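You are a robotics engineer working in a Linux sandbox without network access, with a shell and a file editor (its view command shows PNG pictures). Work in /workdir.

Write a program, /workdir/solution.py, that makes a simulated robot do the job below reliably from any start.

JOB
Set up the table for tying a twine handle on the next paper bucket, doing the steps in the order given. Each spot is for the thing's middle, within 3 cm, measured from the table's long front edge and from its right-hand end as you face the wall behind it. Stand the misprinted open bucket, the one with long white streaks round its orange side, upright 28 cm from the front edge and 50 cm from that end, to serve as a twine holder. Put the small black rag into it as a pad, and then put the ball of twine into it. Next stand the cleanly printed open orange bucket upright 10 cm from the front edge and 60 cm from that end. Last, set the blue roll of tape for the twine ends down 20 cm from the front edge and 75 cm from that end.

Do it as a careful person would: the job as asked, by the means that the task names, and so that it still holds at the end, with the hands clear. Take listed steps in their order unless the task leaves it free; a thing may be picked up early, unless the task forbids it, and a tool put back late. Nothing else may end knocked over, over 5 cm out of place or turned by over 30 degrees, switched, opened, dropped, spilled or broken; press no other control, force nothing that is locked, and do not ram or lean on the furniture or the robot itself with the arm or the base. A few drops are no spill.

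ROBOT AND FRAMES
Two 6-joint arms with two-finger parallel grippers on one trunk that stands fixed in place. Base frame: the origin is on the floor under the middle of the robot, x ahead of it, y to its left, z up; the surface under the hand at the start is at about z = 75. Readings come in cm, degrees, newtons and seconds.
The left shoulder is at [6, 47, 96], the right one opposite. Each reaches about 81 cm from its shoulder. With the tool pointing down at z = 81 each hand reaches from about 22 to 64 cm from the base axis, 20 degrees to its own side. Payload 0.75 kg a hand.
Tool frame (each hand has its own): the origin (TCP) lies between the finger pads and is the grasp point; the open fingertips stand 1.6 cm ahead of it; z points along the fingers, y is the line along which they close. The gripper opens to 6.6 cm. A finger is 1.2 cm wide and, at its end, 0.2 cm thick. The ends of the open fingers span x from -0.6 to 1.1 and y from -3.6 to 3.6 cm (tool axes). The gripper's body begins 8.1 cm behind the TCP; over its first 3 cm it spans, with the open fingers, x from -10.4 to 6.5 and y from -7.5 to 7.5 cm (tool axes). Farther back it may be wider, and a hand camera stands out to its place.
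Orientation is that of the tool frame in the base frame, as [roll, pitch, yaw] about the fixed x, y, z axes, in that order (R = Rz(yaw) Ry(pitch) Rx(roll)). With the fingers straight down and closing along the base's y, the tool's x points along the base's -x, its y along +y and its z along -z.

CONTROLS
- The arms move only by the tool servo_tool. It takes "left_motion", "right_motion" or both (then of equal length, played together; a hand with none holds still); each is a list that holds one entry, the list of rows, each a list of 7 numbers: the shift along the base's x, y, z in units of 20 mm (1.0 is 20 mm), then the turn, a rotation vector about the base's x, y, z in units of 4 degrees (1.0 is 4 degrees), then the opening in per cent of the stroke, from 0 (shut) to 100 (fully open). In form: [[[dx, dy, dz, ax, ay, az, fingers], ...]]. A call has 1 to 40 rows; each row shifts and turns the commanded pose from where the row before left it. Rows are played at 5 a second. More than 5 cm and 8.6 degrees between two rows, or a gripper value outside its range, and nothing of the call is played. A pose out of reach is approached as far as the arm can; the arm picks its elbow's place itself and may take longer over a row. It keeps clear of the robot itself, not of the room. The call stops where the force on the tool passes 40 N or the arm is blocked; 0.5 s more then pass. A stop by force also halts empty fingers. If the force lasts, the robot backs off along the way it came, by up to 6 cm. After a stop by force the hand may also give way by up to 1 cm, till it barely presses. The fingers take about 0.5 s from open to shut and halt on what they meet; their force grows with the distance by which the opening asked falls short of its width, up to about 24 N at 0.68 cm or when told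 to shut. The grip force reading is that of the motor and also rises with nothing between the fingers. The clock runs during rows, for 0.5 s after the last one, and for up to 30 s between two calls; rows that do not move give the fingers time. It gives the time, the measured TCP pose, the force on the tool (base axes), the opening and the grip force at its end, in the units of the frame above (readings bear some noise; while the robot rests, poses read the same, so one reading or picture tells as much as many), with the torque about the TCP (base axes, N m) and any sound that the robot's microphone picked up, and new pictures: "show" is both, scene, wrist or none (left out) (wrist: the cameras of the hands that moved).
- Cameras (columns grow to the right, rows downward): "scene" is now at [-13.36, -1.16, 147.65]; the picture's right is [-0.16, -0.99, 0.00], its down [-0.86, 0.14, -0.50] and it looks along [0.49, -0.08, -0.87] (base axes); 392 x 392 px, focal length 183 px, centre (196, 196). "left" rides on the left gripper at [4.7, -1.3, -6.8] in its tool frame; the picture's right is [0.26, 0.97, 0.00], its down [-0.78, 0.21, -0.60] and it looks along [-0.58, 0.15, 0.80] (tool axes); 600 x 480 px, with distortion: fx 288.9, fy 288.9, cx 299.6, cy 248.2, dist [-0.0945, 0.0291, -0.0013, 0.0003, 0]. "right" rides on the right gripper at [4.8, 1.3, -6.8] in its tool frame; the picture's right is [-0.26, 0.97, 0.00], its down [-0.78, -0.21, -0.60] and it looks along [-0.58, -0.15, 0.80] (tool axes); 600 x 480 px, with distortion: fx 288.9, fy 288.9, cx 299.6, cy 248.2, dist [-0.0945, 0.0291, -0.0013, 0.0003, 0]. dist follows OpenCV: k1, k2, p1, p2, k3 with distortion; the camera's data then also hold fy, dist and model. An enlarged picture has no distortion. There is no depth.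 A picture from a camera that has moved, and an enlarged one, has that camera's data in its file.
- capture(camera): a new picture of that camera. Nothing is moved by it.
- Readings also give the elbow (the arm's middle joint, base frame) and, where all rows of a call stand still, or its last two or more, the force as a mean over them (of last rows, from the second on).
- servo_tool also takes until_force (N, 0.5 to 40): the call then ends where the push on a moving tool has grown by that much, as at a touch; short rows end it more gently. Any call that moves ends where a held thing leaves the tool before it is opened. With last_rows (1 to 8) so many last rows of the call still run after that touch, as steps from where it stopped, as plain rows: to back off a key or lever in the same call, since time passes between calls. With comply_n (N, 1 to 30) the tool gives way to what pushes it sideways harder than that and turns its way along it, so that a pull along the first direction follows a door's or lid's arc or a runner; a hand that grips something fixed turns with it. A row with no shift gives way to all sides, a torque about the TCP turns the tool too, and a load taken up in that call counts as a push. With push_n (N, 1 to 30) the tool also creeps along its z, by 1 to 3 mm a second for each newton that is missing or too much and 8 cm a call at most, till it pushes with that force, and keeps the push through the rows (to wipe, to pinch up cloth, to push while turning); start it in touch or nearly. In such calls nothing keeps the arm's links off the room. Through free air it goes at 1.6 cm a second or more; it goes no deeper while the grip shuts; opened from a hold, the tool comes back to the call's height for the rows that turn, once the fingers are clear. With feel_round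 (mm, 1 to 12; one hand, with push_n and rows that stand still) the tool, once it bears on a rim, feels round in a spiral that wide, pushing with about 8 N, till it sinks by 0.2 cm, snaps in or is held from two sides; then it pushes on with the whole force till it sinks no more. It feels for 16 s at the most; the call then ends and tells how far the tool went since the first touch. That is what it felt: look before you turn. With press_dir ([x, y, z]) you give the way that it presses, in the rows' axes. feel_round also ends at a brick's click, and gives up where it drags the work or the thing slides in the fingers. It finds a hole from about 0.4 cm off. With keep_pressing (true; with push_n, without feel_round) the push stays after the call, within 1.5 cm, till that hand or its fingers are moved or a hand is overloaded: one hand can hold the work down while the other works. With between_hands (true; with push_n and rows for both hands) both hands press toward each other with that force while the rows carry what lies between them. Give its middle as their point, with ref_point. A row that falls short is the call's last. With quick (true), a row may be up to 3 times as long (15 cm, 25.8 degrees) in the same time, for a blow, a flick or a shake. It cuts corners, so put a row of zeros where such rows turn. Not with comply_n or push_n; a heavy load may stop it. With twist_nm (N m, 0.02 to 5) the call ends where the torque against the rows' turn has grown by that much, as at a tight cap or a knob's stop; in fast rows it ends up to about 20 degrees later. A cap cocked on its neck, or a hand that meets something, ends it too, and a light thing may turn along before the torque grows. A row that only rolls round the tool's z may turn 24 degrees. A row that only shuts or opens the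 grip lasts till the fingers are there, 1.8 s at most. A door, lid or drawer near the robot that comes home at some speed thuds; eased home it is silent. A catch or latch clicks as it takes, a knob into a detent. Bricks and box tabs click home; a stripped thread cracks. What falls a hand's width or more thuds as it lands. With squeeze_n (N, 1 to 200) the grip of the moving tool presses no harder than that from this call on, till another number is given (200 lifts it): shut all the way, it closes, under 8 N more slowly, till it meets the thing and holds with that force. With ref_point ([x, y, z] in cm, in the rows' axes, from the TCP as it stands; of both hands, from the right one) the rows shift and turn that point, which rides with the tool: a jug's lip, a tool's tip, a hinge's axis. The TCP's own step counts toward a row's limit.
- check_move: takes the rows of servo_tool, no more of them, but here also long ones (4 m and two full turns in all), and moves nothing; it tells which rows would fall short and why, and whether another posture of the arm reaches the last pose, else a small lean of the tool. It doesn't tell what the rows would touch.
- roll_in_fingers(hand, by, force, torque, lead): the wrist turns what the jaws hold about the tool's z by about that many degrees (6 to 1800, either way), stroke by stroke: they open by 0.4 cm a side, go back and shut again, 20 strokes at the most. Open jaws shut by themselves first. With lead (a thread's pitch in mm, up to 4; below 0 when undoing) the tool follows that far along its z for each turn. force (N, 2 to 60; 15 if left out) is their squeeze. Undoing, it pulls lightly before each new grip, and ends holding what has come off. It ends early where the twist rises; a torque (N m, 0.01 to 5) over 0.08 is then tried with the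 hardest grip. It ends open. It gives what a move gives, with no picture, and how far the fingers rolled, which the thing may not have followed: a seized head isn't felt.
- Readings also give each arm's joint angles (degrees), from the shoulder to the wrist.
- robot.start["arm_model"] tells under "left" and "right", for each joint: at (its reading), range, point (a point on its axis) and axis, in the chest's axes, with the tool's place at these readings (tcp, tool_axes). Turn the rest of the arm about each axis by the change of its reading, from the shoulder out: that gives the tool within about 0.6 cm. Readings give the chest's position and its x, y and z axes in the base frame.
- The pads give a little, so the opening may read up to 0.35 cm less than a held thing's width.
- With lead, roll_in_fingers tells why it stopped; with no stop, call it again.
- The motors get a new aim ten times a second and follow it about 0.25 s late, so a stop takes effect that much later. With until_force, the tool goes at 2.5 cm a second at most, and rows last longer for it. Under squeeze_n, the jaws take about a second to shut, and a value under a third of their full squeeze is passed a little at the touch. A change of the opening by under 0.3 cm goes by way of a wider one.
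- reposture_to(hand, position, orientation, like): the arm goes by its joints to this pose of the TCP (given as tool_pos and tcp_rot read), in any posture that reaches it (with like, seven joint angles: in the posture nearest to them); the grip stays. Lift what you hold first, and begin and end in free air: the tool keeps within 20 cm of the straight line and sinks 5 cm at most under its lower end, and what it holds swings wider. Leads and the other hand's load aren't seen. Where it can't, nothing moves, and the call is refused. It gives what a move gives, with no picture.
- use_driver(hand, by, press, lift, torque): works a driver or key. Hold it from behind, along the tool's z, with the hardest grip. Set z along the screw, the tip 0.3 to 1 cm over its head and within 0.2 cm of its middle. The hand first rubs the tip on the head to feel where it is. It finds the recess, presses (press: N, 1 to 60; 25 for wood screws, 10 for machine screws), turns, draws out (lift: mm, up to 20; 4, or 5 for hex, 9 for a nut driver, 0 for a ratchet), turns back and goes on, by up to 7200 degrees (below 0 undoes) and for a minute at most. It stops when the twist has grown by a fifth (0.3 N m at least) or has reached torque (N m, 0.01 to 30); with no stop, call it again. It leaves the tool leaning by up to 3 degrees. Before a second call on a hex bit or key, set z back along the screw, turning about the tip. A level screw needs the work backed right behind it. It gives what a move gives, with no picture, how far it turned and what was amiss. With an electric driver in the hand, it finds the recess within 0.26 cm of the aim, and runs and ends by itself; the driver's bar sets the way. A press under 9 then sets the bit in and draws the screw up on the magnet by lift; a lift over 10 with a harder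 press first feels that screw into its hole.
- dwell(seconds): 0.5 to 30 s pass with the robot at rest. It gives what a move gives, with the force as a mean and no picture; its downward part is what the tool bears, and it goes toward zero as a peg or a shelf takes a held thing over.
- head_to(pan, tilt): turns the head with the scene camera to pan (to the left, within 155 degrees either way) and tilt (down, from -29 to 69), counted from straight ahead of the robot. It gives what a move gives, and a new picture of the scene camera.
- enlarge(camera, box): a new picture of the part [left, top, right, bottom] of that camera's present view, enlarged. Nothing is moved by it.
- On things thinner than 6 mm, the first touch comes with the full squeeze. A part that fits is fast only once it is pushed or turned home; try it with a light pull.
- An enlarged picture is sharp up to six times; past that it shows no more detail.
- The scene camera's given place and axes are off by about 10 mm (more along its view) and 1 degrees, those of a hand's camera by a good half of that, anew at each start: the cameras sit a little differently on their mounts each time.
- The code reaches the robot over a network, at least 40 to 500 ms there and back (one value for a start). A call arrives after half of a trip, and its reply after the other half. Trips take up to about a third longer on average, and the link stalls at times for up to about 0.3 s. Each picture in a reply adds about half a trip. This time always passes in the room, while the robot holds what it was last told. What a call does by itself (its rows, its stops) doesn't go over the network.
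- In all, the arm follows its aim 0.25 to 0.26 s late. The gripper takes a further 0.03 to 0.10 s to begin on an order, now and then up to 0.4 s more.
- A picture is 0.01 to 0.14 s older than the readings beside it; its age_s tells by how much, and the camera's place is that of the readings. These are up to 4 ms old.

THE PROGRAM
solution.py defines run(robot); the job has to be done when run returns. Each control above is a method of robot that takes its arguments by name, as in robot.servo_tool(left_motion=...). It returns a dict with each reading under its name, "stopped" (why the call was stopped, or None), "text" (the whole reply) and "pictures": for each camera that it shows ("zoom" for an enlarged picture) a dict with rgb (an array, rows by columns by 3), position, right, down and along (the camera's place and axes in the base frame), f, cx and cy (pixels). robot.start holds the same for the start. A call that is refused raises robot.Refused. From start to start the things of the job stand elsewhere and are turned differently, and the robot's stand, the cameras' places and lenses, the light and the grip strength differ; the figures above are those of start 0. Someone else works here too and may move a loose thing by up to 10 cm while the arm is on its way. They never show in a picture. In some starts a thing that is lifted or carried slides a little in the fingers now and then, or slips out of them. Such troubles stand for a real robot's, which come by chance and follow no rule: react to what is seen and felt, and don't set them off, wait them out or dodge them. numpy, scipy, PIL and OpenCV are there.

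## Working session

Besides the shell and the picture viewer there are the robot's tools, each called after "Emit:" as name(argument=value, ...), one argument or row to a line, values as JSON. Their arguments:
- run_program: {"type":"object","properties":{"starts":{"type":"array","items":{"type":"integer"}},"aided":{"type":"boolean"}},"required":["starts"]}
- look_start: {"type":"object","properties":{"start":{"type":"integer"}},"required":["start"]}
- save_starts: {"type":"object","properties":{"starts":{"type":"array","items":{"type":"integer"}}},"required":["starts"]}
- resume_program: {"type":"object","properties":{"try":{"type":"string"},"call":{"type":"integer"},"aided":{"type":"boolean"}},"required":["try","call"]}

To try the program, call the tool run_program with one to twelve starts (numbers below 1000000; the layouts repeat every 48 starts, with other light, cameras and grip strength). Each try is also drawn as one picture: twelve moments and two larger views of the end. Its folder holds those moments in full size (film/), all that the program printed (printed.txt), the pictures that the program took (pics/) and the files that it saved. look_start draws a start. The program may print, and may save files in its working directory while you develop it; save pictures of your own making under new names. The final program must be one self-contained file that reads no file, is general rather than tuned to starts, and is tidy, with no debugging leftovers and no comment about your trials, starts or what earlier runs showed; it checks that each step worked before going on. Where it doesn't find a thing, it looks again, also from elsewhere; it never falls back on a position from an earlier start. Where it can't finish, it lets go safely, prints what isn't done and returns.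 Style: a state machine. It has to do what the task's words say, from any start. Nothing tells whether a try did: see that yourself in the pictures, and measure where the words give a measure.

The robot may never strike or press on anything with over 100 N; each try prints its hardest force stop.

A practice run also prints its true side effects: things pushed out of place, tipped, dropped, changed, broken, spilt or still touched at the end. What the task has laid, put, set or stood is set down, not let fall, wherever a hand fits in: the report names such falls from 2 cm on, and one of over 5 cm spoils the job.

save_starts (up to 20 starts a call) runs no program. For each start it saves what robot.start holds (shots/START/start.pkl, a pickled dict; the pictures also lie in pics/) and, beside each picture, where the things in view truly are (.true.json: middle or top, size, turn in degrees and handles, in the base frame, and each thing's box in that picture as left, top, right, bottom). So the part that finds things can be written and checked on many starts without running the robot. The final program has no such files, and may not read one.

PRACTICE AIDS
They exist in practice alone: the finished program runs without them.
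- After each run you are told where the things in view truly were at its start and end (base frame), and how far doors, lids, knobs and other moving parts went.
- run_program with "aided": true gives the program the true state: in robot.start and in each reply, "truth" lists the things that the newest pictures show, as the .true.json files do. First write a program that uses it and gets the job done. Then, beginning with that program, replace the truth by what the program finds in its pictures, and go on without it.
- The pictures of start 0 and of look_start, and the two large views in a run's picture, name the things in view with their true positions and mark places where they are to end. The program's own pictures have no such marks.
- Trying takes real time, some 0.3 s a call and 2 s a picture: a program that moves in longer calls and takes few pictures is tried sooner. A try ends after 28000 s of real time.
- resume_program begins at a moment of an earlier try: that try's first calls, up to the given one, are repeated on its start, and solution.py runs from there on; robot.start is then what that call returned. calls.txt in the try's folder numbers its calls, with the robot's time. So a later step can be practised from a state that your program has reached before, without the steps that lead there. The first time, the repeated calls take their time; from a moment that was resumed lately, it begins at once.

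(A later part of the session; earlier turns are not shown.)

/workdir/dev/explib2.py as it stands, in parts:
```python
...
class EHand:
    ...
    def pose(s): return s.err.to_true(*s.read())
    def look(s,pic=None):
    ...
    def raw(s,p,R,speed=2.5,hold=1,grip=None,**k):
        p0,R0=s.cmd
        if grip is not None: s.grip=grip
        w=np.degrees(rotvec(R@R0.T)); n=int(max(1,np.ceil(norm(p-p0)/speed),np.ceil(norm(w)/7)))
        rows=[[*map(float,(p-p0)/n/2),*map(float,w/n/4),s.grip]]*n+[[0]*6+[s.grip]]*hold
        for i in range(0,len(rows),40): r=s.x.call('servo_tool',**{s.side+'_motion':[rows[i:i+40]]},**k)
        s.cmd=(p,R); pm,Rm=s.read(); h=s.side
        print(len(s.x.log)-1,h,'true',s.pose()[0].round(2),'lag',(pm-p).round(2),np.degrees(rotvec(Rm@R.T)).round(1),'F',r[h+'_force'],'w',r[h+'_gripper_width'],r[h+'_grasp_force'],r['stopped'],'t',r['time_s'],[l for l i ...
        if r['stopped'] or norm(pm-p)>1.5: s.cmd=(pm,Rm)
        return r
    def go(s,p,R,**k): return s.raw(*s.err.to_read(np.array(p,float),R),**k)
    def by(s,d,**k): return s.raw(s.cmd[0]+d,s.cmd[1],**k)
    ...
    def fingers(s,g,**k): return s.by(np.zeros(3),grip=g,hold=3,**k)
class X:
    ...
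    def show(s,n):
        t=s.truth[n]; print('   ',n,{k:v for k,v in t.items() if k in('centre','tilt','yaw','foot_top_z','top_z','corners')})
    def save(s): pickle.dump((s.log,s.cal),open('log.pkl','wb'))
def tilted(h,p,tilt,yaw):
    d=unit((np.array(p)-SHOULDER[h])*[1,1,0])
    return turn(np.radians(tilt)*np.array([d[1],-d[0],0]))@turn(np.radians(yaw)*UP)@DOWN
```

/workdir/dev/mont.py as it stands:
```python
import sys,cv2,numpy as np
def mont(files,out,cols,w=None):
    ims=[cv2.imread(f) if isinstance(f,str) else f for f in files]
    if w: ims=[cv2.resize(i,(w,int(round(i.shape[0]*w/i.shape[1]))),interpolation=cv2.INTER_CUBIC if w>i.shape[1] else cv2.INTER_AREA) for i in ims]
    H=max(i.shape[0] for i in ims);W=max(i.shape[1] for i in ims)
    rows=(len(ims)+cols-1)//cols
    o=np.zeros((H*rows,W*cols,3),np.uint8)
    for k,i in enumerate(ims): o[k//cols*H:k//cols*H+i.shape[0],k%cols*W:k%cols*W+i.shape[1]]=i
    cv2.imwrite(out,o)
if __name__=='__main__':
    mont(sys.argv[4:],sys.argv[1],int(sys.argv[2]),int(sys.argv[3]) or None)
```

Emit:
run_program(
  starts=[0],
  aided=true,
)

```text
start 0: the program ran to its end; ended at 66 s after 48 calls; force stops 0; side effects: ball is still touched; picture: runs/005_start0/film.png
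truly, at the start (base frame, cm): misprinted bucket middle [29.0, -2.0, 82.2], turned -90.0 degrees; work table middle [56.4, 66.4, 37.5], turned -90.0 degrees; rag middle [60.3, -28.0, 76.3], its own corners [[58.6, -23.7, 76.4], [61.0, -33.3, 76.4], [60.5, -32.7, 75.3], [58.1, -23.0, 75.3]], 33% lying open; ball of twine middle [53.9, 12.7, 78.6], turned 126.0 degrees; blank bucket middle [28.5, 18.1, 82.2], turned 7.0 degrees; masking tape middle [54.7, 31.6, 76.2], turned 104.0 degrees; finished bucket middle [37.0, 52.9, 96.1], turned 60.0 degrees; finished bucket middle [37.0, 52.9, 95.2], turned 50.0 degrees; finished bucket middle [37.0, 52.9, 94.3], turned 70.0 degrees; finished bucket middle [37.0, 52.9, 93.5], turned 40.0 degrees; finished bucket middle [37.0, 52.9, 92.6], turned 80.0 degrees; finished bucket middle [37.0, 52.9, 91.7], turned 60.0 degrees; finished bucket middle [37.0, 52.9, 90.8], turned 30.0 degrees; twine length middle [35.1, -16.6, 75.1]; finished bucket middle [37.0, 52.9, 90.0], turned 70.0 degrees; finished bucket middle [37.0, 52.9, 89.1], turned 50.0 degrees
truly, at the end (base frame, cm): misprinted bucket middle [29.0, -2.0, 82.2], turned -90.0 degrees; work table middle [56.4, 66.4, 37.5], turned -90.0 degrees; rag middle [60.3, -28.0, 76.3], its own corners [[58.6, -23.7, 76.4], [61.0, -33.3, 76.4], [60.5, -32.7, 75.3], [58.1, -23.0, 75.3]], 33% lying open; ball of twine middle [53.6, 13.3, 87.9], turned 122.0 degrees; blank bucket middle [28.5, 18.1, 82.2], turned 7.0 degrees; masking tape middle [54.7, 31.6, 76.2], turned 104.0 degrees; twine length middle [36.0, -27.5, 77.4]; twine length middle [34.3, -25.1, 77.3]; twine length middle [35.6, -33.6, 76.9]; twine length middle [35.9, -32.1, 76.8]; twine length middle [35.8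, -31.6, 76.7]; twine length middle [34.3, -29.4, 76.5]; twine length middle [34.4, -28.7, 76.4]; twine length middle [35.8, -34.1, 76.9]; twine length middle [33.2, -24.3, 76.7]; twine length middle [33.3, -24.5, 76.6]
.72 87.08] lag [ 0.33 -0.34  1.08] [-0.7 -0.7 -0. ] F [20.0, -13.2, 0.1] w 5.81 21.8 None t 46.8 []
  look left innov [0.03 0.01 0.  ] [-0.1 -0.  -0. ] err [-0.08 -0.54  0.02] [ 0.7 -4.  -6.8] area 603
    ball of twine {'centre': [54.9, 15.2, 86.3], 'yaw': 122.0, 'tilt': 1, 'foot_top_z': [82.6, 90.0]}
37 left true [54.84 15.79 85.95] lag [ 0.31 -0.26  1.37] [-0.9 -0.9  0. ] F [17.7, -10.2, 0.7] w 5.81 20.8 None t 48.8 []
  look left innov [0.01 0.05 0.03] [ 0.   0.1 -0.1] err [-0.09 -0.5   0.05] [ 0.8 -3.9 -6.9] area 584
    ball of twine {'centre': [54.8, 15.3, 85.2], 'yaw': 122.0, 'tilt': 1, 'foot_top_z': [81.5, 88.9]}
39 left true [55.03 15.71 85.81] lag [ 0.48 -0.25  2.11] [-1.3 -1.6  0. ] F [10.2, -6.7, 2.4] w 5.81 21.1 None t 50.7 []
  look left innov [0.01 0.02 0.  ] [0. 0. 0.] err [-0.09 -0.5   0.05] [ 0.9 -3.9 -6.8] area 560
    ball of twine {'centre': [55.0, 15.2, 85.0], 'yaw': 122.0, 'tilt': 2, 'foot_top_z': [81.3, 88.8]}
41 left true [54.98 15.73 85.01] lag [0.13 0.03 0.45] [-0.2 -0.4  0.1] F [7.2, -3.7, 4.1] w 5.81 21.1 None t 52.5 []
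  look left innov [0.01 0.05 0.01] [-0.1  0.1 -0. ] err [-0.09 -0.48  0.06] [ 0.8 -3.9 -6.9] area 537
    ball of twine {'centre': [55.0, 15.2, 84.2], 'yaw': 122.0, 'tilt': 2, 'foot_top_z': [80.4, 88.0]}
43 left true [53.63 13.83 84.85] lag [-0.03  0.15  0.27] [-0.1 -0.3 -0.1] F [-13.5, 9.3, -0.3] w 5.81 21.1 None t 55.3 []
    ball of twine {'centre': [53.6, 13.3, 84.1], 'yaw': 122.0, 'tilt': 2, 'foot_top_z': [80.3, 87.9]}
44 left true [53.5  13.89 85.4 ] lag [-0.17  0.2  -0.67] [ 0.3  0.5 -0.1] F [-11.2, 8.3, -4.2] w 5.81 21.5 None t 57.0 []
    ball of twine {'centre': [53.5, 13.4, 84.7], 'yaw': 122.0, 'tilt': 1, 'foot_top_z': [80.9, 88.4]}
45 left true [53.56 13.85 86.4 ] lag [-0.12  0.17 -1.16] [ 0.6  0.8 -0.2] F [-6.1, 5.6, -5.8] w 5.81 21.3 None t 60.6 []
    ball of twine {'centre': [53.5, 13.3, 85.7], 'yaw': 122.0, 'tilt': 1, 'foot_top_z': [82.0, 89.3]}
46 left true [53.77 13.69 85.31] lag [0.11 0.01 0.52] [-0.2 -0.6 -0. ] F [6.7, -3.5, 4.6] w 5.81 21.1 None t 62.6 []
    ball of twine {'centre': [53.8, 13.1, 84.6], 'yaw': 122.0, 'tilt': 3, 'foot_top_z': [80.7, 88.4]}
47 left true [53.73 13.69 85.26] lag [0.07 0.01 0.47] [-0.2 -0.5  0. ] F [4.0, -2.7, 3.9] w 5.81 21.0 None t 64.2 []
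48 left true [53.59 13.76 88.65] lag [-0.09  0.09 -2.1 ] [ 1.1  1.6 -0.2] F [-2.9, 1.7, -8.0] w 5.81 21.4 None t 65.8 []
    ball of twine {'centre': [53.6, 13.3, 87.9], 'yaw': 122.0, 'tilt': 0, 'foot_top_z': [84.3, 91.5]}
```

```bash
cd /workdir/runs/005_start0; cut -c1-200 printed.txt | head -78; ls pics/*left.png | tr '\n' ' '; python3 /workdir/dev/mont.py /workdir/dev/m1.png 4 450 $(ls pics/*left.png | sed -n 3,14p)
```

```text
[ 4.86095783 -1.46414881 -7.13405795]
  look left innov [-0.02 -0.7  -0.07] [ 0.  -3.3 -6.3] err [-0.02 -0.7  -0.07] [ 0.  -3.3 -6.3] area 1984
[ 4.62252792  1.28115056 -6.74368587]
  look right innov [-0.23 -0.11  0.15] [ 2.2  4.2 -3.9] err [-0.23 -0.11  0.15] [ 2.2  4.2 -3.9] area 2132
1 right true [ 30.06 -29.83 108.09] lag [0.05 0.17 0.07] [ 0.3  0.8 -0.1] F [11.0, 8.4, 8.1] w 6.59 0.1 None t 4.4 []
  look right innov [0.05 0.04 0.02] [ 0.3  0.3 -0.1] err [-0.46  0.43  0.02] [ 4.   3.  -4.7] area 1442
3 left true [49.64 15.83 98.48] lag [-0.26  0.12 -0.11] [-0.2  0.6  0. ] F [-17.0, 10.6, -4.3] w 6.59 0.1 None t 7.5 []
  look left innov [ 0.04  0.42 -0.01] [ 0.3 -0.8 -0. ] err [-0.14 -0.63  0.11] [ 1.4 -4.5 -6.3] area 2117
5 left true [53.45 13.44 85.92] lag [-0.05  0.41 -0.25] [-0.1  0.2  0.2] F [-21.8, 15.2, -1.5] w 6.59 0.0 None t 10.2 []
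  look left innov [-0.04  0.17 -0.03] [-0.  -0.1 -0.2] err [-0.16 -0.62 -0.02] [ 0.6 -3.9 -6.7] area 1282
7 left true [53.4  13.07 86.26] lag [-0.14  0.47 -0.16] [-0.1  0.2  0.3] F [-23.9, 16.6, -2.0] w 6.59 0.0 None t 11.8 []
8 left true [53.49 13.   86.19] lag [-0.14  0.45 -0.14] [-0.1  0.2  0.3] F [-22.8, 17.5, -2.4] w 6.59 0.0 None t 12.9 []
    ball of twine {'centre': [53.9, 12.7, 78.6], 'yaw': 126.0, 'tilt': 0, 'foot_top_z': [75.0, 82.2]}
9 left true [53.73 12.81 84.42] lag [-0.08  0.37  0.1 ] [-0.2  0.   0.3] F [4.7, -3.6, 5.0] w 6.59 0.0 None t 14.5 []
  look left innov [ 0.05  0.04 -0.03] [-0.1 -0.  -0. ] err [-0.13 -0.61 -0.05] [ 0.4 -3.9 -6.7] area 1185
    ball of twine {'centre': [53.9, 12.7, 78.6], 'yaw': 126.0, 'tilt': 0, 'foot_top_z': [75.0, 82.2]}
11 left true [53.72 12.78 82.72] lag [-0.15  0.36  0.14] [-0.2  0.   0.4] F [-3.2, 2.9, 4.0] w 6.59 0.0 None t 16.5 []
  look left innov [-0.07  0.02  0.03] [ 0.1  0.  -0. ] err [-0.21 -0.62 -0.01] [ 0.6 -3.9 -6.8] area 1001
    ball of twine {'centre': [53.9, 12.7, 78.6], 'yaw': 126.0, 'tilt': 0, 'foot_top_z': [75.0, 82.2]}
13 left true [53.74 12.75 82.01] lag [-0.27  0.36  0.26] [-0.1 -0.   0.4] F [-12.6, 9.1, 4.8] w 6.59 0.1 None t 18.4 []
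  look left innov [-0.02  0.06 -0.  ] [-0.  0.  0.] err [-0.21 -0.57 -0.02] [ 0.5 -3.8 -6.8] area 949
    ball of twine {'centre': [53.9, 12.7, 78.6], 'yaw': 126.0, 'tilt': 0, 'foot_top_z': [75.0, 82.2]}
15 left true [54.   12.68 81.72] lag [-0.19  0.33  0.68] [-0.3 -0.3  0.4] F [-19.6, 13.5, 8.5] w 6.59 0.1 None t 20.2 []
  look left innov [-0.04 -0.01  0.  ] [ 0.1 -0.1  0. ] err [-0.25 -0.61 -0.01] [ 0.6 -3.9 -6.8] area 891
    ball of twine {'centre': [54.0, 12.6, 78.6], 'yaw': 125.0, 'tilt': 0, 'foot_top_z': [75.0, 82.2]}
17 left true [54.3  12.44 81.44] lag [0.15 0.1  1.41] [-0.9 -1.2  0.5] F [5.8, -1.8, 12.6] w 6.59 0.5 None t 22.1 []
  look left innov [-0.01 -0.   -0.01] [-0. -0.  0.] err [-0.24 -0.62 -0.01] [ 0.7 -3.9 -6.8] area 854
    ball of twine {'centre': [54.2, 12.3, 78.6], 'yaw': 125.0, 'tilt': 0, 'foot_top_z': [75.0, 82.2]}
19 left true [54.22 12.45 80.49] lag [ 0.36 -0.1   1.69] [-1.2 -1.5  0.5] F [9.1, -6.6, 14.0] w 6.59 0.2 None t 23.9 []
  look left innov [ 0.01  0.   -0.01] [-0.  -0.1 -0. ] err [-0.23 -0.63 -0.01] [ 0.7 -4.1 -6.9] area 724
    ball of twine {'centre': [54.2, 12.2, 78.6], 'yaw': 124.0, 'tilt': 0, 'foot_top_z': [75.0, 82.2]}
21 left true [54.28 12.56 80.38] lag [ 0.05  0.11 -0.1 ] [-0.1  0.  -0.2] F [5.9, -4.3, 15.2] w 5.78 19.9 None t 26.2 []
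    ball of twine {'centre': [54.1, 12.2, 78.6], 'yaw': 123.0, 'tilt': 0, 'foot_top_z': [75.0, 82.2]}
22 left true [54.07 12.69 80.36] lag [-0.16  0.23 -1.61] [ 0.3  0.6 -0.3] F [9.4, -6.4, 5.9] w 5.78 20.4 None t 27.9 []
    ball of twine {'centre': [53.9, 12.3, 78.6], 'yaw': 123.0, 'tilt': 0, 'foot_top_z': [75.0, 82.2]}
23 left true [53.45 13.11 80.44] lag [-0.64  0.4  -1.39] [ 1.2  2.  -0.1] F [-11.8, 8.5, -2.7] w 5.78 20.6 None t 31.5 []
    ball of twine {'centre': [53.2, 12.8, 78.7], 'yaw': 123.0, 'tilt': 1, 'foot_top_z': [75.0, 82.4]}
24 left true [53.98 12.68 80.35] lag [ 0.55 -0.41  2.68] [-1.2 -1.9  0.2] F [12.0, -7.2, 18.0] w 5.78 20.3 None t 33.5 []
    ball of twine {'centre': [53.8, 12.3, 78.6], 'yaw': 123.0, 'tilt': 0, 'foot_top_z': [75.0, 82.2]}
25 left true [53.72 12.74 79.33] lag [-0.26  0.06 -1.02] [0.2 0.3 0. ] F [5.5, -3.3, 9.2] w 6.59 0.0 None t 35.4 []
26 left true [53.13 13.19 82.13] lag [-0.89  0.48 -4.17] [ 2.2  3.3 -0.1] F [-0.4, 1.5, -9.0] w 6.59 0.2 None t 36.9 []
  look left innov [0.08 0.04 0.11] [-0.   0.  -0.2] err [-0.12 -0.54  0.04] [ 0.3 -3.8 -6.9] area 732
    ball of twine {'centre': [53.2, 12.9, 81.5], 'yaw': 123.0, 'tilt': 3, 'foot_top_z': [77.6, 85.3]}
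28 left true [53.31 13.15 82.69] lag [ 0.14 -0.06  0.49] [-0.  -0.3 -0.1] F [1.9, -1.8, -6.5] w 5.81 21.4 None t 39.3 []
29 left true [55.1 15.4 88.4] lag [ 0.24 -0.31 -0.25] [ 0.   0.4 -0. ] F [0.7, -1.0, -9.6] w 5.81 21.3 None t 40.9 []
  look left innov [-0.02  0.08  0.02] [-0.  -0.1 -0.1] err [-0.13 -0.52  0.01] [ 0.7 -3.9 -6.5] area 667
31 left true [55.04 15.58 89.04] lag [ 0.41 -0.44  0.13] [-0.2  0.1 -0. ] F [30.8, -19.2, -1.2] w 5.81 21.1 None t 42.5 []
32 left true [54.85 15.73 88.73] lag [ 0.39 -0.43  0.2 ] [-0.2  0.1 -0. ] F [30.1, -18.6, -0.6] w 5.81 21.2 None t 43.7 []
33 left true [54.76 15.79 87.53] lag [ 0.28 -0.36  0.37] [-0.3 -0.1 -0. ] F [25.0, -15.9, -1.4] w 5.81 21.0 None t 45.0 []
  look left innov [ 0.02 -0.01 -0.01] [ 0.  -0.  -0.1] err [-0.1  -0.54  0.  ] [ 0.7 -3.9 -6.7] area 641
    ball of twine {'centre': [54.7, 15.3, 86.8], 'yaw': 122.0, 'tilt': 0, 'foot_top_z': [83.2, 90.4]}
35 left true [54.91 15.72 87.08] lag [ 0.33 -0.34  1.08] [-0.7 -0.7 -0. ] F [20.0, -13.2, 0.1] w 5.81 21.8 None t 46.8 []
  look left innov [0.03 0.01 0.  ] [-0.1 -0.  -0. ] err [-0.08 -0.54  0.02] [ 0.7 -4.  -6.8] area 603
    ball of twine {'centre': [54.9, 15.2, 86.3], 'yaw': 122.0, 'tilt': 1, 'foot_top_z': [82.6, 90.0]}
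37 left true [54.84 15.79 85.95] lag [ 0.31 -0.26  1.37] [-0.9 -0.9  0. ] F [17.7, -10.2, 0.7] w 5.81 20.8 None t 48.8 []
  look left innov [0.01 0.05 0.03] [ 0.   0.1 -0.1] err [-0.09 -0.5   0.05] [ 0.8 -3.9 -6.9] area 584
    ball of twine {'centre': [54.8, 15.3, 85.2], 'yaw': 122.0, 'tilt': 1, 'foot_top_z': [81.5, 88.9]}
39 left true [55.03 15.71 85.81] lag [ 0.48 -0.25  2.11] [-1.3 -1.6  0. ] F [10.2, -6.7, 2.4] w 5.81 21.1 None t 50.7 []
  look left innov [0.01 0.02 0.  ] [0. 0. 0.] err [-0.09 -0.5   0.05] [ 0.9 -3.9 -6.8] area 560
    ball of twine {'centre': [55.0, 15.2, 85.0], 'yaw': 122.0, 'tilt': 2, 'foot_top_z': [81.3, 88.8]}
41 left true [54.98 15.73 85.01] lag [0.13 0.03 0.45] [-0.2 -0.4  0.1] F [7.2, -3.7, 4.1] w 5.81 21.1 None t 52.5 []
  look left innov [0.01 0.05 0.01] [-0.1  0.1 -0. ] err [-0.09 -0.48  0.06] [ 0.8 -3.9 -6.9] area 537
    ball of twine {'centre': [55.0, 15.2, 84.2], 'yaw': 122.0, 'tilt': 2, 'foot_top_z': [80.4, 88.0]}
43 left true [53.63 13.83 84.85] lag [-0.03  0.15  0.27] [-0.1 -0.3 -0.1] F [-13.5, 9.3, -0.3] w 5.81 21.1 None t 55.3 []
    ball of twine {'centre': [53.6, 13.3, 84.1], 'yaw': 122.0, 'tilt': 2, 'foot_top_z': [80.3, 87.9]}
44 left true [53.5  13.89 85.4 ] lag [-0.17  0.2  -0.67] [ 0.3  0.5 -0.1] F [-11.2, 8.3, -4.2] w 5.81 21.5 None t 57.0 []
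    ball of twine {'centre': [53.5, 13.4, 84.7], 'yaw': 122.0, 'tilt': 1, 'foot_top_z': [80.9, 88.4]}
45 left true [53.56 13.85 86.4 ] lag [-0.12  0.17 -1.16] [ 0.6  0.8 -0.2] F [-6.1, 5.6, -5.8] w 5.81 21.3 None t 60.6 []
    ball of twine {'centre': [53.5, 13.3, 85.7], 'yaw': 122.0, 'tilt': 1, 'foot_top_z': [82.0, 89.3]}
46 left true [53.77 13.69 85.31] lag [0.11 0.01 0.52] [-0.2 -0.6 -0. ] F [6.7, -3.5, 4.6] w 5.81 21.1 None t 62.6 []
    ball of twine {'centre': [53.8, 13.1, 84.6], 'yaw': 122.0, 'tilt': 3, 'foot_top_z': [80.7, 88.4]}
47 left true [53.73 13.69 85.26] lag [0.07 0.01 0.47] [-0.2 -0.5  0. ] F [4.0, -2.7, 3.9] w 5.81 21.0 None t 64.2 []
48 left true [53.59 13.76 88.65] lag [-0.09  0.09 -2.1 ] [ 1.1  1.6 -0.2] F [-2.9, 1.7, -8.0] w 5.81 21.4 None t 65.8 []
    ball of twine {'centre': [53.6, 13.3, 87.9], 'yaw': 122.0, 'tilt': 0, 'foot_top_z': [84.3, 91.5]}
pics/000_left.png pics/005_left.png pics/007_left.png pics/012_left.png pics/014_left.png pics/017_left.png pics/019_left.png pics/021_left.png pics/024_left.png pics/025_left.png pics/026_left.png pics/027_left.png pics/028_left.png pics/030_left.png pics/032_left.png pics/035_left.png pics/040_left.png pics/042_left.png pics/045_left.png pics/047_left.png pics/049_left.png pics/050_left.png pics/052_left.png pics/053_left.png pics/054_left.png pics/056_left.png 
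```

View /workdir/dev/m1.png

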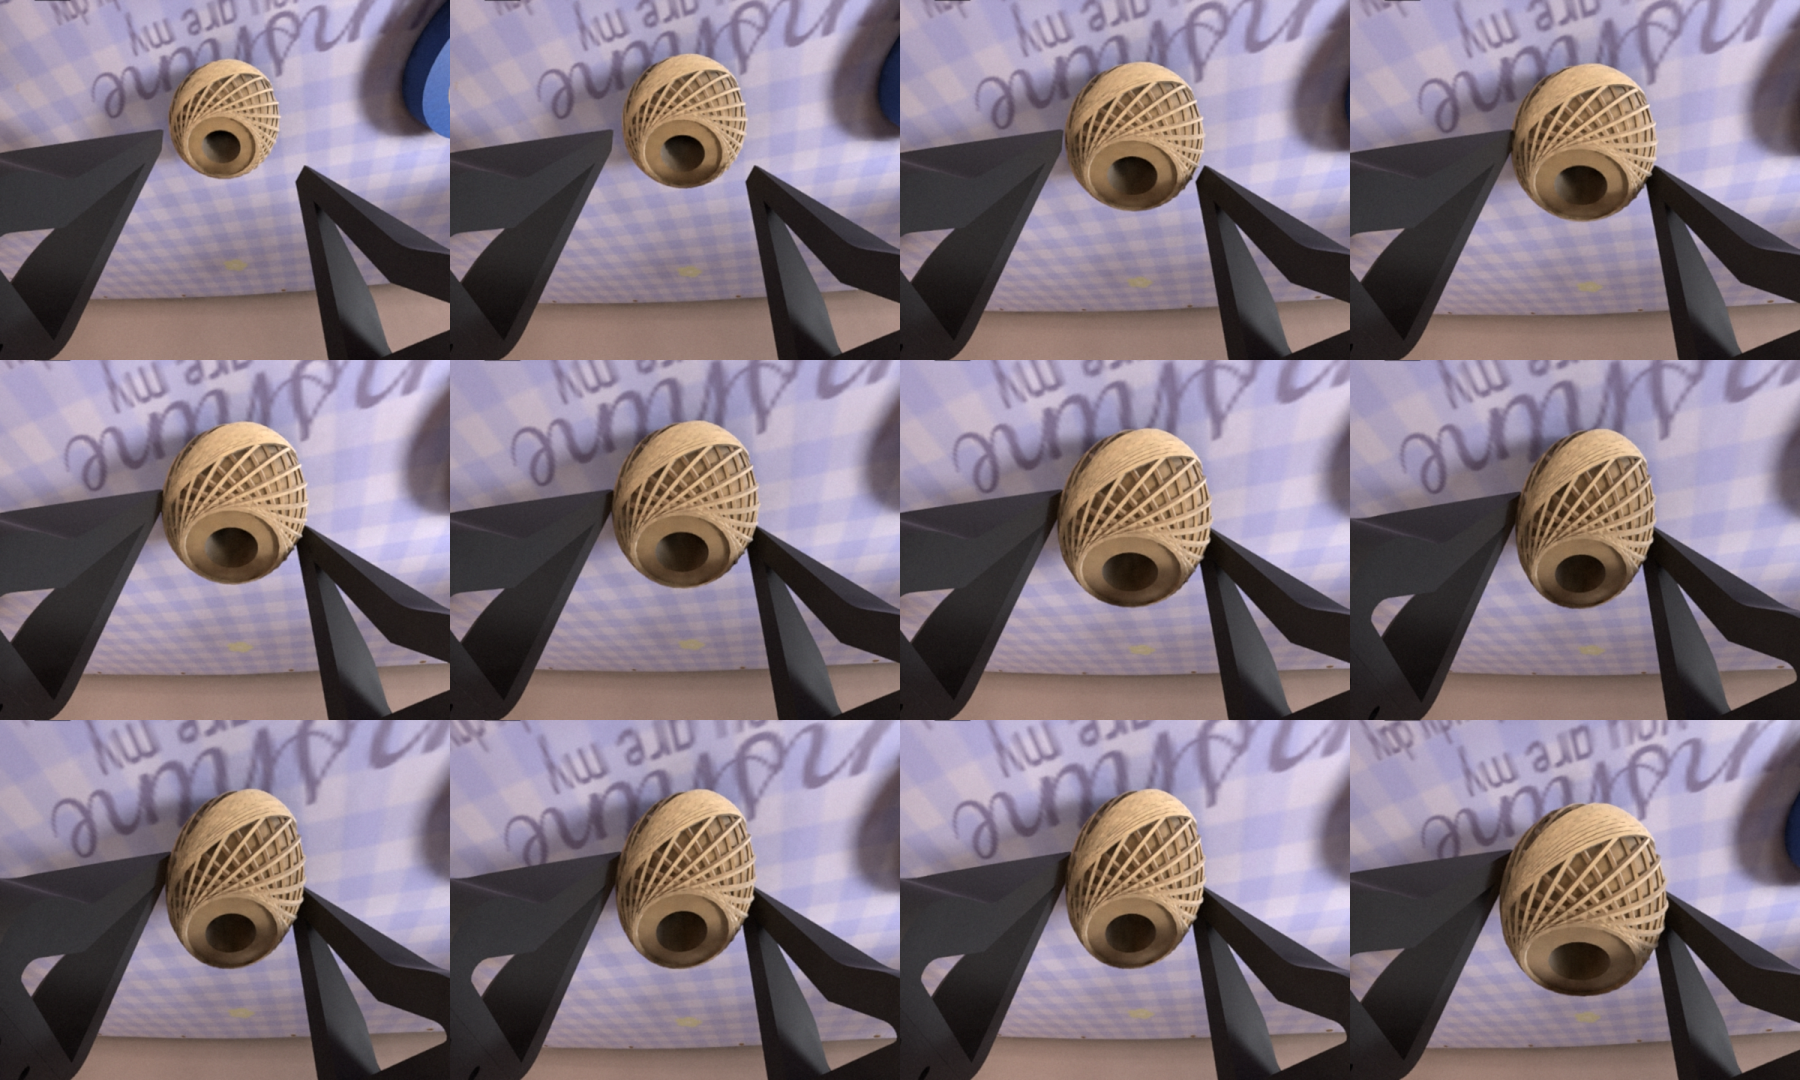

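```bash
cd /workdir; python3 -c "
import pickle
L=pickle.load(open('runs/004_start0/log.pkl','rb'))
print(L[17]['text'][:1500])"
sed -i "s/if r\['stopped'\] or norm(pm-p)>1.5: s.cmd/if r['stopped']: s.cmd/" dev/explib2.py
cat > dev/e3.py <<'E'
def run(robot):
    x=X(robot); L=x.L; B='ball of twine'
    b=np.array(x.truth[B]['centre'])
    R=tilted('left',b,8,-30)
    L.go(b+[-4,3,20],tilted('left',b,15,-30)); L.look()
    def tcp(tip,R): return tip-R@np.array([.28,0,1.58])
    def down(p):
        for i in range(3):
            d=p-L.pose()[0]
            if abs(d[2])<.08: break
            L.by(d,speed=.7)
    for h,sq in ((2.5,200),(2.1,200),(2.1,8),(1.75,200)):
        print('== straddle',h,sq)
        b=np.array(x.truth[B]['centre'])
        p=tcp(b-7*R[:,2],R); L.go(p,R)
        p=tcp(b-4.5*R[:,2],R); L.go(p,R); L.look()
        down(tcp(b-h*R[:,2],R))
        L.fingers(0,show='wrist',squeeze_n=sq); x.show(B)
        z=L.cmd[0].copy()
        L.by([0,0,4],speed=.7,hold=10,show='wrist'); x.show(B)
        L.raw(z,L.cmd[1],speed=.7,show='wrist'); x.show(B)
        L.fingers(100); L.by([0,0,7],show='wrist'); x.show(B)
        if x.truth[B]['centre'][2]>79.5 or x.truth[B]['tilt']>20: break
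    x.save()
E
cat > dev/e4.py <<'E'
def run(robot):
    x=X(robot); L=x.L; B='ball of twine'
    b=np.array(x.truth[B]['centre'])
    R=tilted('left',b,5,-30)
    L.go(b+[-4,3,20],tilted('left',b,15,-30)); L.look()
    top=b+[0,0,3.6]
    L.fingers(60); w=x.last['left_gripper_width']
    def tcp(tip,R): return tip-R@np.array([.2,-w/2-.35,1.58])
    p=tcp(top+[0,0,4],R); L.go(p,R); L.look()
    for d in (2,.7,-.3,-1,-1.6,-2.1):
        p=tcp(top+[0,0,d],R); L.by(p-L.pose()[0],speed=.7); L.look(); x.show(B)
    L.by(R[:,1]*-(w/2-1.0),grip=0,speed=.5,hold=3,show='wrist'); x.show(B)
    z=L.cmd[0].copy()
    L.by([0,0,5],speed=.7,hold=10,show='both'); x.show(B)
    L.raw(z,L.cmd[1],speed=.7,show='wrist'); x.show(B)
    L.fingers(55); L.by([0,0,7],show='wrist'); x.show(B)
    x.save()
E
cat src/a_base.py src/b_arm.py dev/explib2.py > solution.py; sed 's/def run/def runA/' dev/e3.py >> solution.py; sed 's/def run/def runB/' dev/e4.py >> solution.py; cat >> solution.py <<'E'
def run(robot):
    (runA if robot.start['left_tool_pos'][0]>34 else runB)(robot)
E
```

```text
time_s: 30.2
left_tool_pos: [53.84, 13.0, 100.76]
left_tcp_rot: [-178.5, 9.4, 150.2]
left_force: [0.5, 0.6, 1.5]
left_wrist_torque: [0.24, 0.26, -0.01]
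left_gripper_width: 6.59
left_grasp_force: 0.0
left_joint angles: [35.2, 53.6, 0.0, 14.0, 0.6, 102.9, 5.4]
left_elbow: [28.59, 30.99, 109.0]
left hand out of reach, approached as far as the arm can: row 7 (row 7: the arm is stretched; short by 2.3 cm and 0.0 degrees)
right_tool_pos: [39.95, -35.02, 104.88]
right_tcp_rot: [179.4, -1.2, 180.0]
right_force: [3.9, 1.1, -4.4]
right_wrist_torque: [0.13, -0.23, 0.01]
right_gripper_width: 6.59
right_grasp_force: 0.0
right_joint angles: [18.9, 0.8, 0.0, 91.3, 1.0, 88.9, 18.8]
right_elbow: [11.98, -44.9, 125.89]
left joints allow a turn about the tool's z of: [180.0, -170.0]
chest position: [-0.01, 0.0, 95.99]
chest axes: [[1.0, 0.0, 0.0], [0.0, 1.0, 0.0], [0.0, 0.0, 1.0]]
head pan, tilt: [-9.0, 60.0]
```

Emit:
run_program(
  starts=[0,1],
  aided=true,
)

```text
start 0: the program ran to its end; ended at 74 s after 41 calls; force stops 0; side effects: none; picture: runs/006_start0/film.png
truly, at the start (base frame, cm): misprinted bucket middle [29.0, -2.0, 82.2], turned -90.0 degrees; work table middle [56.4, 66.4, 37.5], turned -90.0 degrees; rag middle [60.3, -28.0, 76.3], its own corners [[58.6, -23.7, 76.4], [61.0, -33.3, 76.4], [60.5, -32.7, 75.3], [58.1, -23.0, 75.3]], 33% lying open; ball of twine middle [53.9, 12.7, 78.6], turned 126.0 degrees; blank bucket middle [28.5, 18.1, 82.2], turned 7.0 degrees; masking tape middle [54.7, 31.6, 76.2], turned 104.0 degrees; finished bucket middle [37.0, 52.9, 96.1], turned 60.0 degrees; finished bucket middle [37.0, 52.9, 95.2], turned 50.0 degrees; finished bucket middle [37.0, 52.9, 94.3], turned 70.0 degrees; finished bucket middle [37.0, 52.9, 93.5], turned 40.0 degrees; finished bucket middle [37.0, 52.9, 92.6], turned 80.0 degrees; finished bucket middle [37.0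, 52.9, 91.7], turned 60.0 degrees; finished bucket middle [37.0, 52.9, 90.8], turned 30.0 degrees; twine length middle [35.1, -16.6, 75.1]; finished bucket middle [37.0, 52.9, 90.0], turned 70.0 degrees; finished bucket middle [37.0, 52.9, 89.1], turned 50.0 degrees
truly, at the end (base frame, cm): misprinted bucket middle [29.0, -2.0, 82.2], turned -90.0 degrees; work table middle [56.4, 66.4, 37.5], turned -90.0 degrees; rag middle [60.3, -28.0, 76.3], its own corners [[58.6, -23.7, 76.4], [61.0, -33.3, 76.4], [60.5, -32.7, 75.3], [58.1, -23.0, 75.3]], 33% lying open; ball of twine middle [54.0, 12.1, 78.6], turned 123.0 degrees; blank bucket middle [28.5, 18.1, 82.2], turned 7.0 degrees; masking tape middle [54.7, 31.6, 76.2], turned 104.0 degrees; twine length middle [42.0, -17.2, 76.1]; twine length middle [42.4, -17.4, 76.0]; twine length middle [35.1, -16.6, 75.1]; twine length middle [43.7, -20.2, 75.8]; twine length middle [43.7, -20.5, 75.9]; twine length middle [46.8, -21.5, 76.3]; twine length middle [38.3, -19.2, 75.8]; twine length middle [38.3, -21.6, 76.8]; twine length middle [38.9, -19.4, 75.8]; twine length middle [33.2, -24.3, 76.7]
 []
28 left true [53.87 12.54 82.1 ] lag [-0.19  0.19  0.1 ] [-0.5  0.1  0.3] F [-11.0, 7.7, 3.6] w 5.99 5.9 None t 47.8 []
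    ball of twine {'centre': [54.1, 12.3, 78.6], 'yaw': 126.0, 'tilt': 0, 'foot_top_z': [75.0, 82.2]}
29 left true [53.45 12.82 83.59] lag [-0.63  0.45 -2.37] [0.9 2.2 0.4] F [-3.8, 3.4, -6.9] w 5.83 6.4 None t 51.9 []
    ball of twine {'centre': [53.6, 12.6, 80.1], 'yaw': 126.0, 'tilt': 1, 'foot_top_z': [76.4, 83.8]}
30 left true [53.84 12.5  82.12] lag [-0.22  0.16  0.12] [-0.4  0.1  0. ] F [2.6, -2.3, 4.8] w 5.83 6.4 None t 54.1 []
    ball of twine {'centre': [54.1, 12.2, 78.6], 'yaw': 126.0, 'tilt': 1, 'foot_top_z': [74.9, 82.3]}
31 left true [53.84 12.48 82.04] lag [-0.22  0.13  0.04] [-0.5  0.2  0. ] F [-10.3, 6.7, 2.6] w 6.59 0.0 None t 56.0 []
32 left true [53.42 12.78 86.15] lag [-0.67  0.42 -2.8 ] [ 1.   2.6 -0.2] F [2.9, -2.0, -7.0] w 6.59 0.1 None t 57.6 []
    ball of twine {'centre': [54.2, 12.2, 78.6], 'yaw': 126.0, 'tilt': 0, 'foot_top_z': [75.0, 82.2]}
== straddle 1.75 200
33 left true [52.85 13.23 84.74] lag [-0.62  0.43 -2.36] [0.8 2.4 0.1] F [26.3, -19.2, -2.7] w 6.59 0.0 None t 58.8 []
34 left true [53.54 12.72 84.71] lag [-0.21  0.16  0.06] [-0.6  0.3  0.1] F [3.7, -3.1, 5.3] w 6.59 0.1 None t 60.2 []
  look left innov [ 0.01  0.01 -0.01] [ 0.  -0.1 -0. ] err [-0.1  -0.58 -0.02] [ 0.6 -4.1 -6.7] area 1187
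36 left true [53.88 12.46 81.9 ] lag [-0.39  0.32  0.02] [-0.4  0.5  0.2] F [-20.0, 15.1, 5.0] w 6.59 0.1 None t 62.6 []
37 left true [53.94 12.46 81.68] lag [-0.33  0.33 -0.2 ] [-0.3  0.6  0.1] F [-21.6, 15.0, 2.3] w 5.45 20.2 None t 64.4 []
    ball of twine {'centre': [54.2, 12.1, 78.6], 'yaw': 125.0, 'tilt': 0, 'foot_top_z': [75.0, 82.2]}
38 left true [53.59 12.68 83.16] lag [-0.69  0.52 -2.68] [0.9 2.4 0.2] F [-1.0, 1.2, -8.0] w 5.45 19.8 None t 68.4 []
    ball of twine {'centre': [53.7, 12.3, 80.1], 'yaw': 125.0, 'tilt': 2, 'foot_top_z': [76.3, 83.9]}
39 left true [54.06 12.31 81.97] lag [-0.2   0.18  0.09] [-0.5  0.2  0.3] F [2.8, -1.8, 4.4] w 5.45 19.7 None t 70.7 []
    ball of twine {'centre': [54.3, 11.9, 78.9], 'yaw': 125.0, 'tilt': 0, 'foot_top_z': [75.2, 82.5]}
40 left true [54.04 12.27 81.71] lag [-0.22  0.14 -0.17] [-0.7  0.2  0.1] F [5.5, -4.7, 5.1] w 6.59 0.1 None t 72.6 []
41 left true [53.69 12.56 85.97] lag [-0.6   0.41 -2.87] [ 1.   2.6 -0.1] F [0.0, 0.6, -7.7] w 6.59 0.1 None t 74.1 []
    ball of twine {'centre': [54.0, 12.1, 78.6], 'yaw': 123.0, 'tilt': 0, 'foot_top_z': [75.0, 82.2]}

start 1: the program ran to its end; ended at 37 s after 22 calls; force stops 0; side effects: ball is still touched; picture: runs/006_start1/film.png
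truly, at the start (base frame, cm): misprinted bucket middle [29.0, -2.0, 82.2], turned -90.0 degrees; work table middle [56.4, 66.4, 37.5], turned -90.0 degrees; rag middle [60.3, -28.0, 76.3], its own corners [[58.6, -23.6, 76.4], [61.0, -33.3, 76.4], [60.5, -32.6, 75.3], [58.1, -23.0, 75.3]], 33% lying open; ball of twine middle [53.7, 12.3, 78.6], turned -124.0 degrees; blank bucket middle [31.5, 18.2, 82.2], turned -20.0 degrees; masking tape middle [55.4, 29.9, 76.2], turned 99.0 degrees; twine length middle [35.1, -16.6, 75.1]; twine length middle [38.3, -19.2, 75.8]; twine length middle [38.3, -21.6, 76.8]; twine length middle [38.9, -19.4, 75.8]; twine length middle [34.3, -25.1, 77.3]; twine length middle [33.2, -24.3, 76.7]; twine length middle [42.0, -17.2, 76.1]; twine length middle [33.4, -24.5, 76.6]; twine length middle [33.4, -24.6, 76.5]; twine length middle [42.4, -17.3, 76.0]
truly, at the end (base frame, cm): misprinted bucket middle [29.0, -2.0, 82.2], turned -90.0 degrees; work table middle [56.4, 66.4, 37.5], turned -90.0 degrees; rag middle [60.3, -28.0, 76.3], its own corners [[58.6, -23.6, 76.4], [61.0, -33.3, 76.4], [60.5, -32.6, 75.3], [58.1, -23.0, 75.3]], 33% lying open; ball of twine middle [52.5, 11.4, 82.3], turned -124.0 degrees; blank bucket middle [31.5, 18.2, 82.2], turned -20.0 degrees; masking tape middle [55.4, 29.9, 76.2], turned 99.0 degrees; twine length middle [35.1, -16.6, 75.1]; twine length middle [42.0, -17.2, 76.1]; twine length middle [42.4, -17.3, 76.0]; twine length middle [38.3, -21.6, 76.8]; twine length middle [38.3, -19.2, 75.8]; twine length middle [38.9, -19.4, 75.8]; twine length middle [34.3, -25.1, 77.3]; twine length middle [33.2, -24.3, 76.7]; twine length middle [33.4, -24.5, 76.6]; twine length middle [33.4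, -24.6, 76.5]
nnov [-0.05  0.04  0.01] [-0.1  0.1 -0.1] err [0.02 0.35 0.2 ] [-1.1  1.9  0.1] area 818
    ball of twine {'centre': [53.7, 12.3, 78.6], 'yaw': -124.0, 'tilt': 0, 'foot_top_z': [75.0, 82.2]}
10 left true [54.81 14.49 82.82] lag [-0.4   0.21 -0.29] [-0.5  0.8 -0.2] F [12.0, -9.4, 2.6] w 4.0 0.1 None t 15.4 []
  look left innov [ 0.02 -0.1  -0.06] [ 0.1 -0.1 -0. ] err [0.06 0.24 0.13] [-0.9  1.8  0.2] area 677
    ball of twine {'centre': [53.7, 12.3, 78.5], 'yaw': -124.0, 'tilt': 0, 'foot_top_z': [74.9, 82.2]}
12 left true [54.82 14.41 82.75] lag [-0.51  0.3  -0.31] [-0.5  0.8 -0.2] F [-9.3, 5.1, 1.4] w 4.0 0.4 None t 17.4 []
  look left innov [ 0.   -0.02 -0.  ] [ 0.  -0.1  0. ] err [0.06 0.24 0.14] [-1.   1.7  0.2] area 668
    ball of twine {'centre': [53.7, 12.3, 78.5], 'yaw': -124.0, 'tilt': 0, 'foot_top_z': [74.9, 82.2]}
14 left true [54.92 14.34 82.5 ] lag [-0.53  0.32  0.03] [-0.5  0.7 -0.2] F [-15.7, 10.9, 3.1] w 4.0 0.1 None t 19.4 []
  look left innov [-0.01  0.02  0.  ] [ 0.  0. -0.] err [0.05 0.28 0.14] [-0.9  1.8  0.2] area 635
    ball of twine {'centre': [53.7, 12.3, 78.6], 'yaw': -124.0, 'tilt': 0, 'foot_top_z': [75.0, 82.2]}
16 left true [55.12 14.28 82.07] lag [-0.35  0.29  0.43] [-0.7  0.5 -0.2] F [-16.0, 11.3, 4.8] w 3.98 0.1 None t 21.4 []
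  look left innov [-0.02 -0.04 -0.01] [ 0.  -0.1  0. ] err [0.04 0.23 0.13] [-0.9  1.7  0.2] area 608
    ball of twine {'centre': [53.7, 12.2, 78.6], 'yaw': -124.0, 'tilt': 0, 'foot_top_z': [75.0, 82.2]}
18 left true [55.19 13.97 82.19] lag [0.23 0.85 0.54] [-0.7  0.2  0.1] F [-10.9, 10.9, 8.0] w 2.35 29.0 None t 23.9 []
    ball of twine {'centre': [53.9, 12.3, 78.7], 'yaw': -124.0, 'tilt': 4, 'foot_top_z': [74.9, 82.6]}
19 left true [54.4  13.6  84.53] lag [-0.55  0.46 -2.15] [ 0.4  2.2 -0.1] F [-9.2, 5.7, -6.3] w 2.21 29.4 None t 28.6 []
    ball of twine {'centre': [53.0, 11.8, 81.1], 'yaw': -124.0, 'tilt': 7, 'foot_top_z': [76.9, 85.2]}
20 left true [54.8  13.34 82.22] lag [-0.17  0.21  0.57] [-0.8  0.3 -0.2] F [5.3, -3.8, 11.6] w 2.18 28.9 None t 31.6 []
    ball of twine {'centre': [53.4, 11.5, 78.8], 'yaw': -124.0, 'tilt': 8, 'foot_top_z': [74.7, 82.9]}
21 left true [54.83 13.38 82.23] lag [-0.14  0.25  0.58] [-0.8  0.3 -0.2] F [1.4, -1.5, -0.7] w 3.67 0.1 None t 34.5 []
22 left true [54.29 13.73 85.73] lag [-0.66  0.58 -2.95] [ 1.2  2.9 -0.2] F [-6.2, 4.1, -9.8] w 3.67 0.1 None t 36.2 []
    ball of twine {'centre': [52.5, 11.4, 82.3], 'yaw': -124.0, 'tilt': 7, 'foot_top_z': [78.1, 86.5]}
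```

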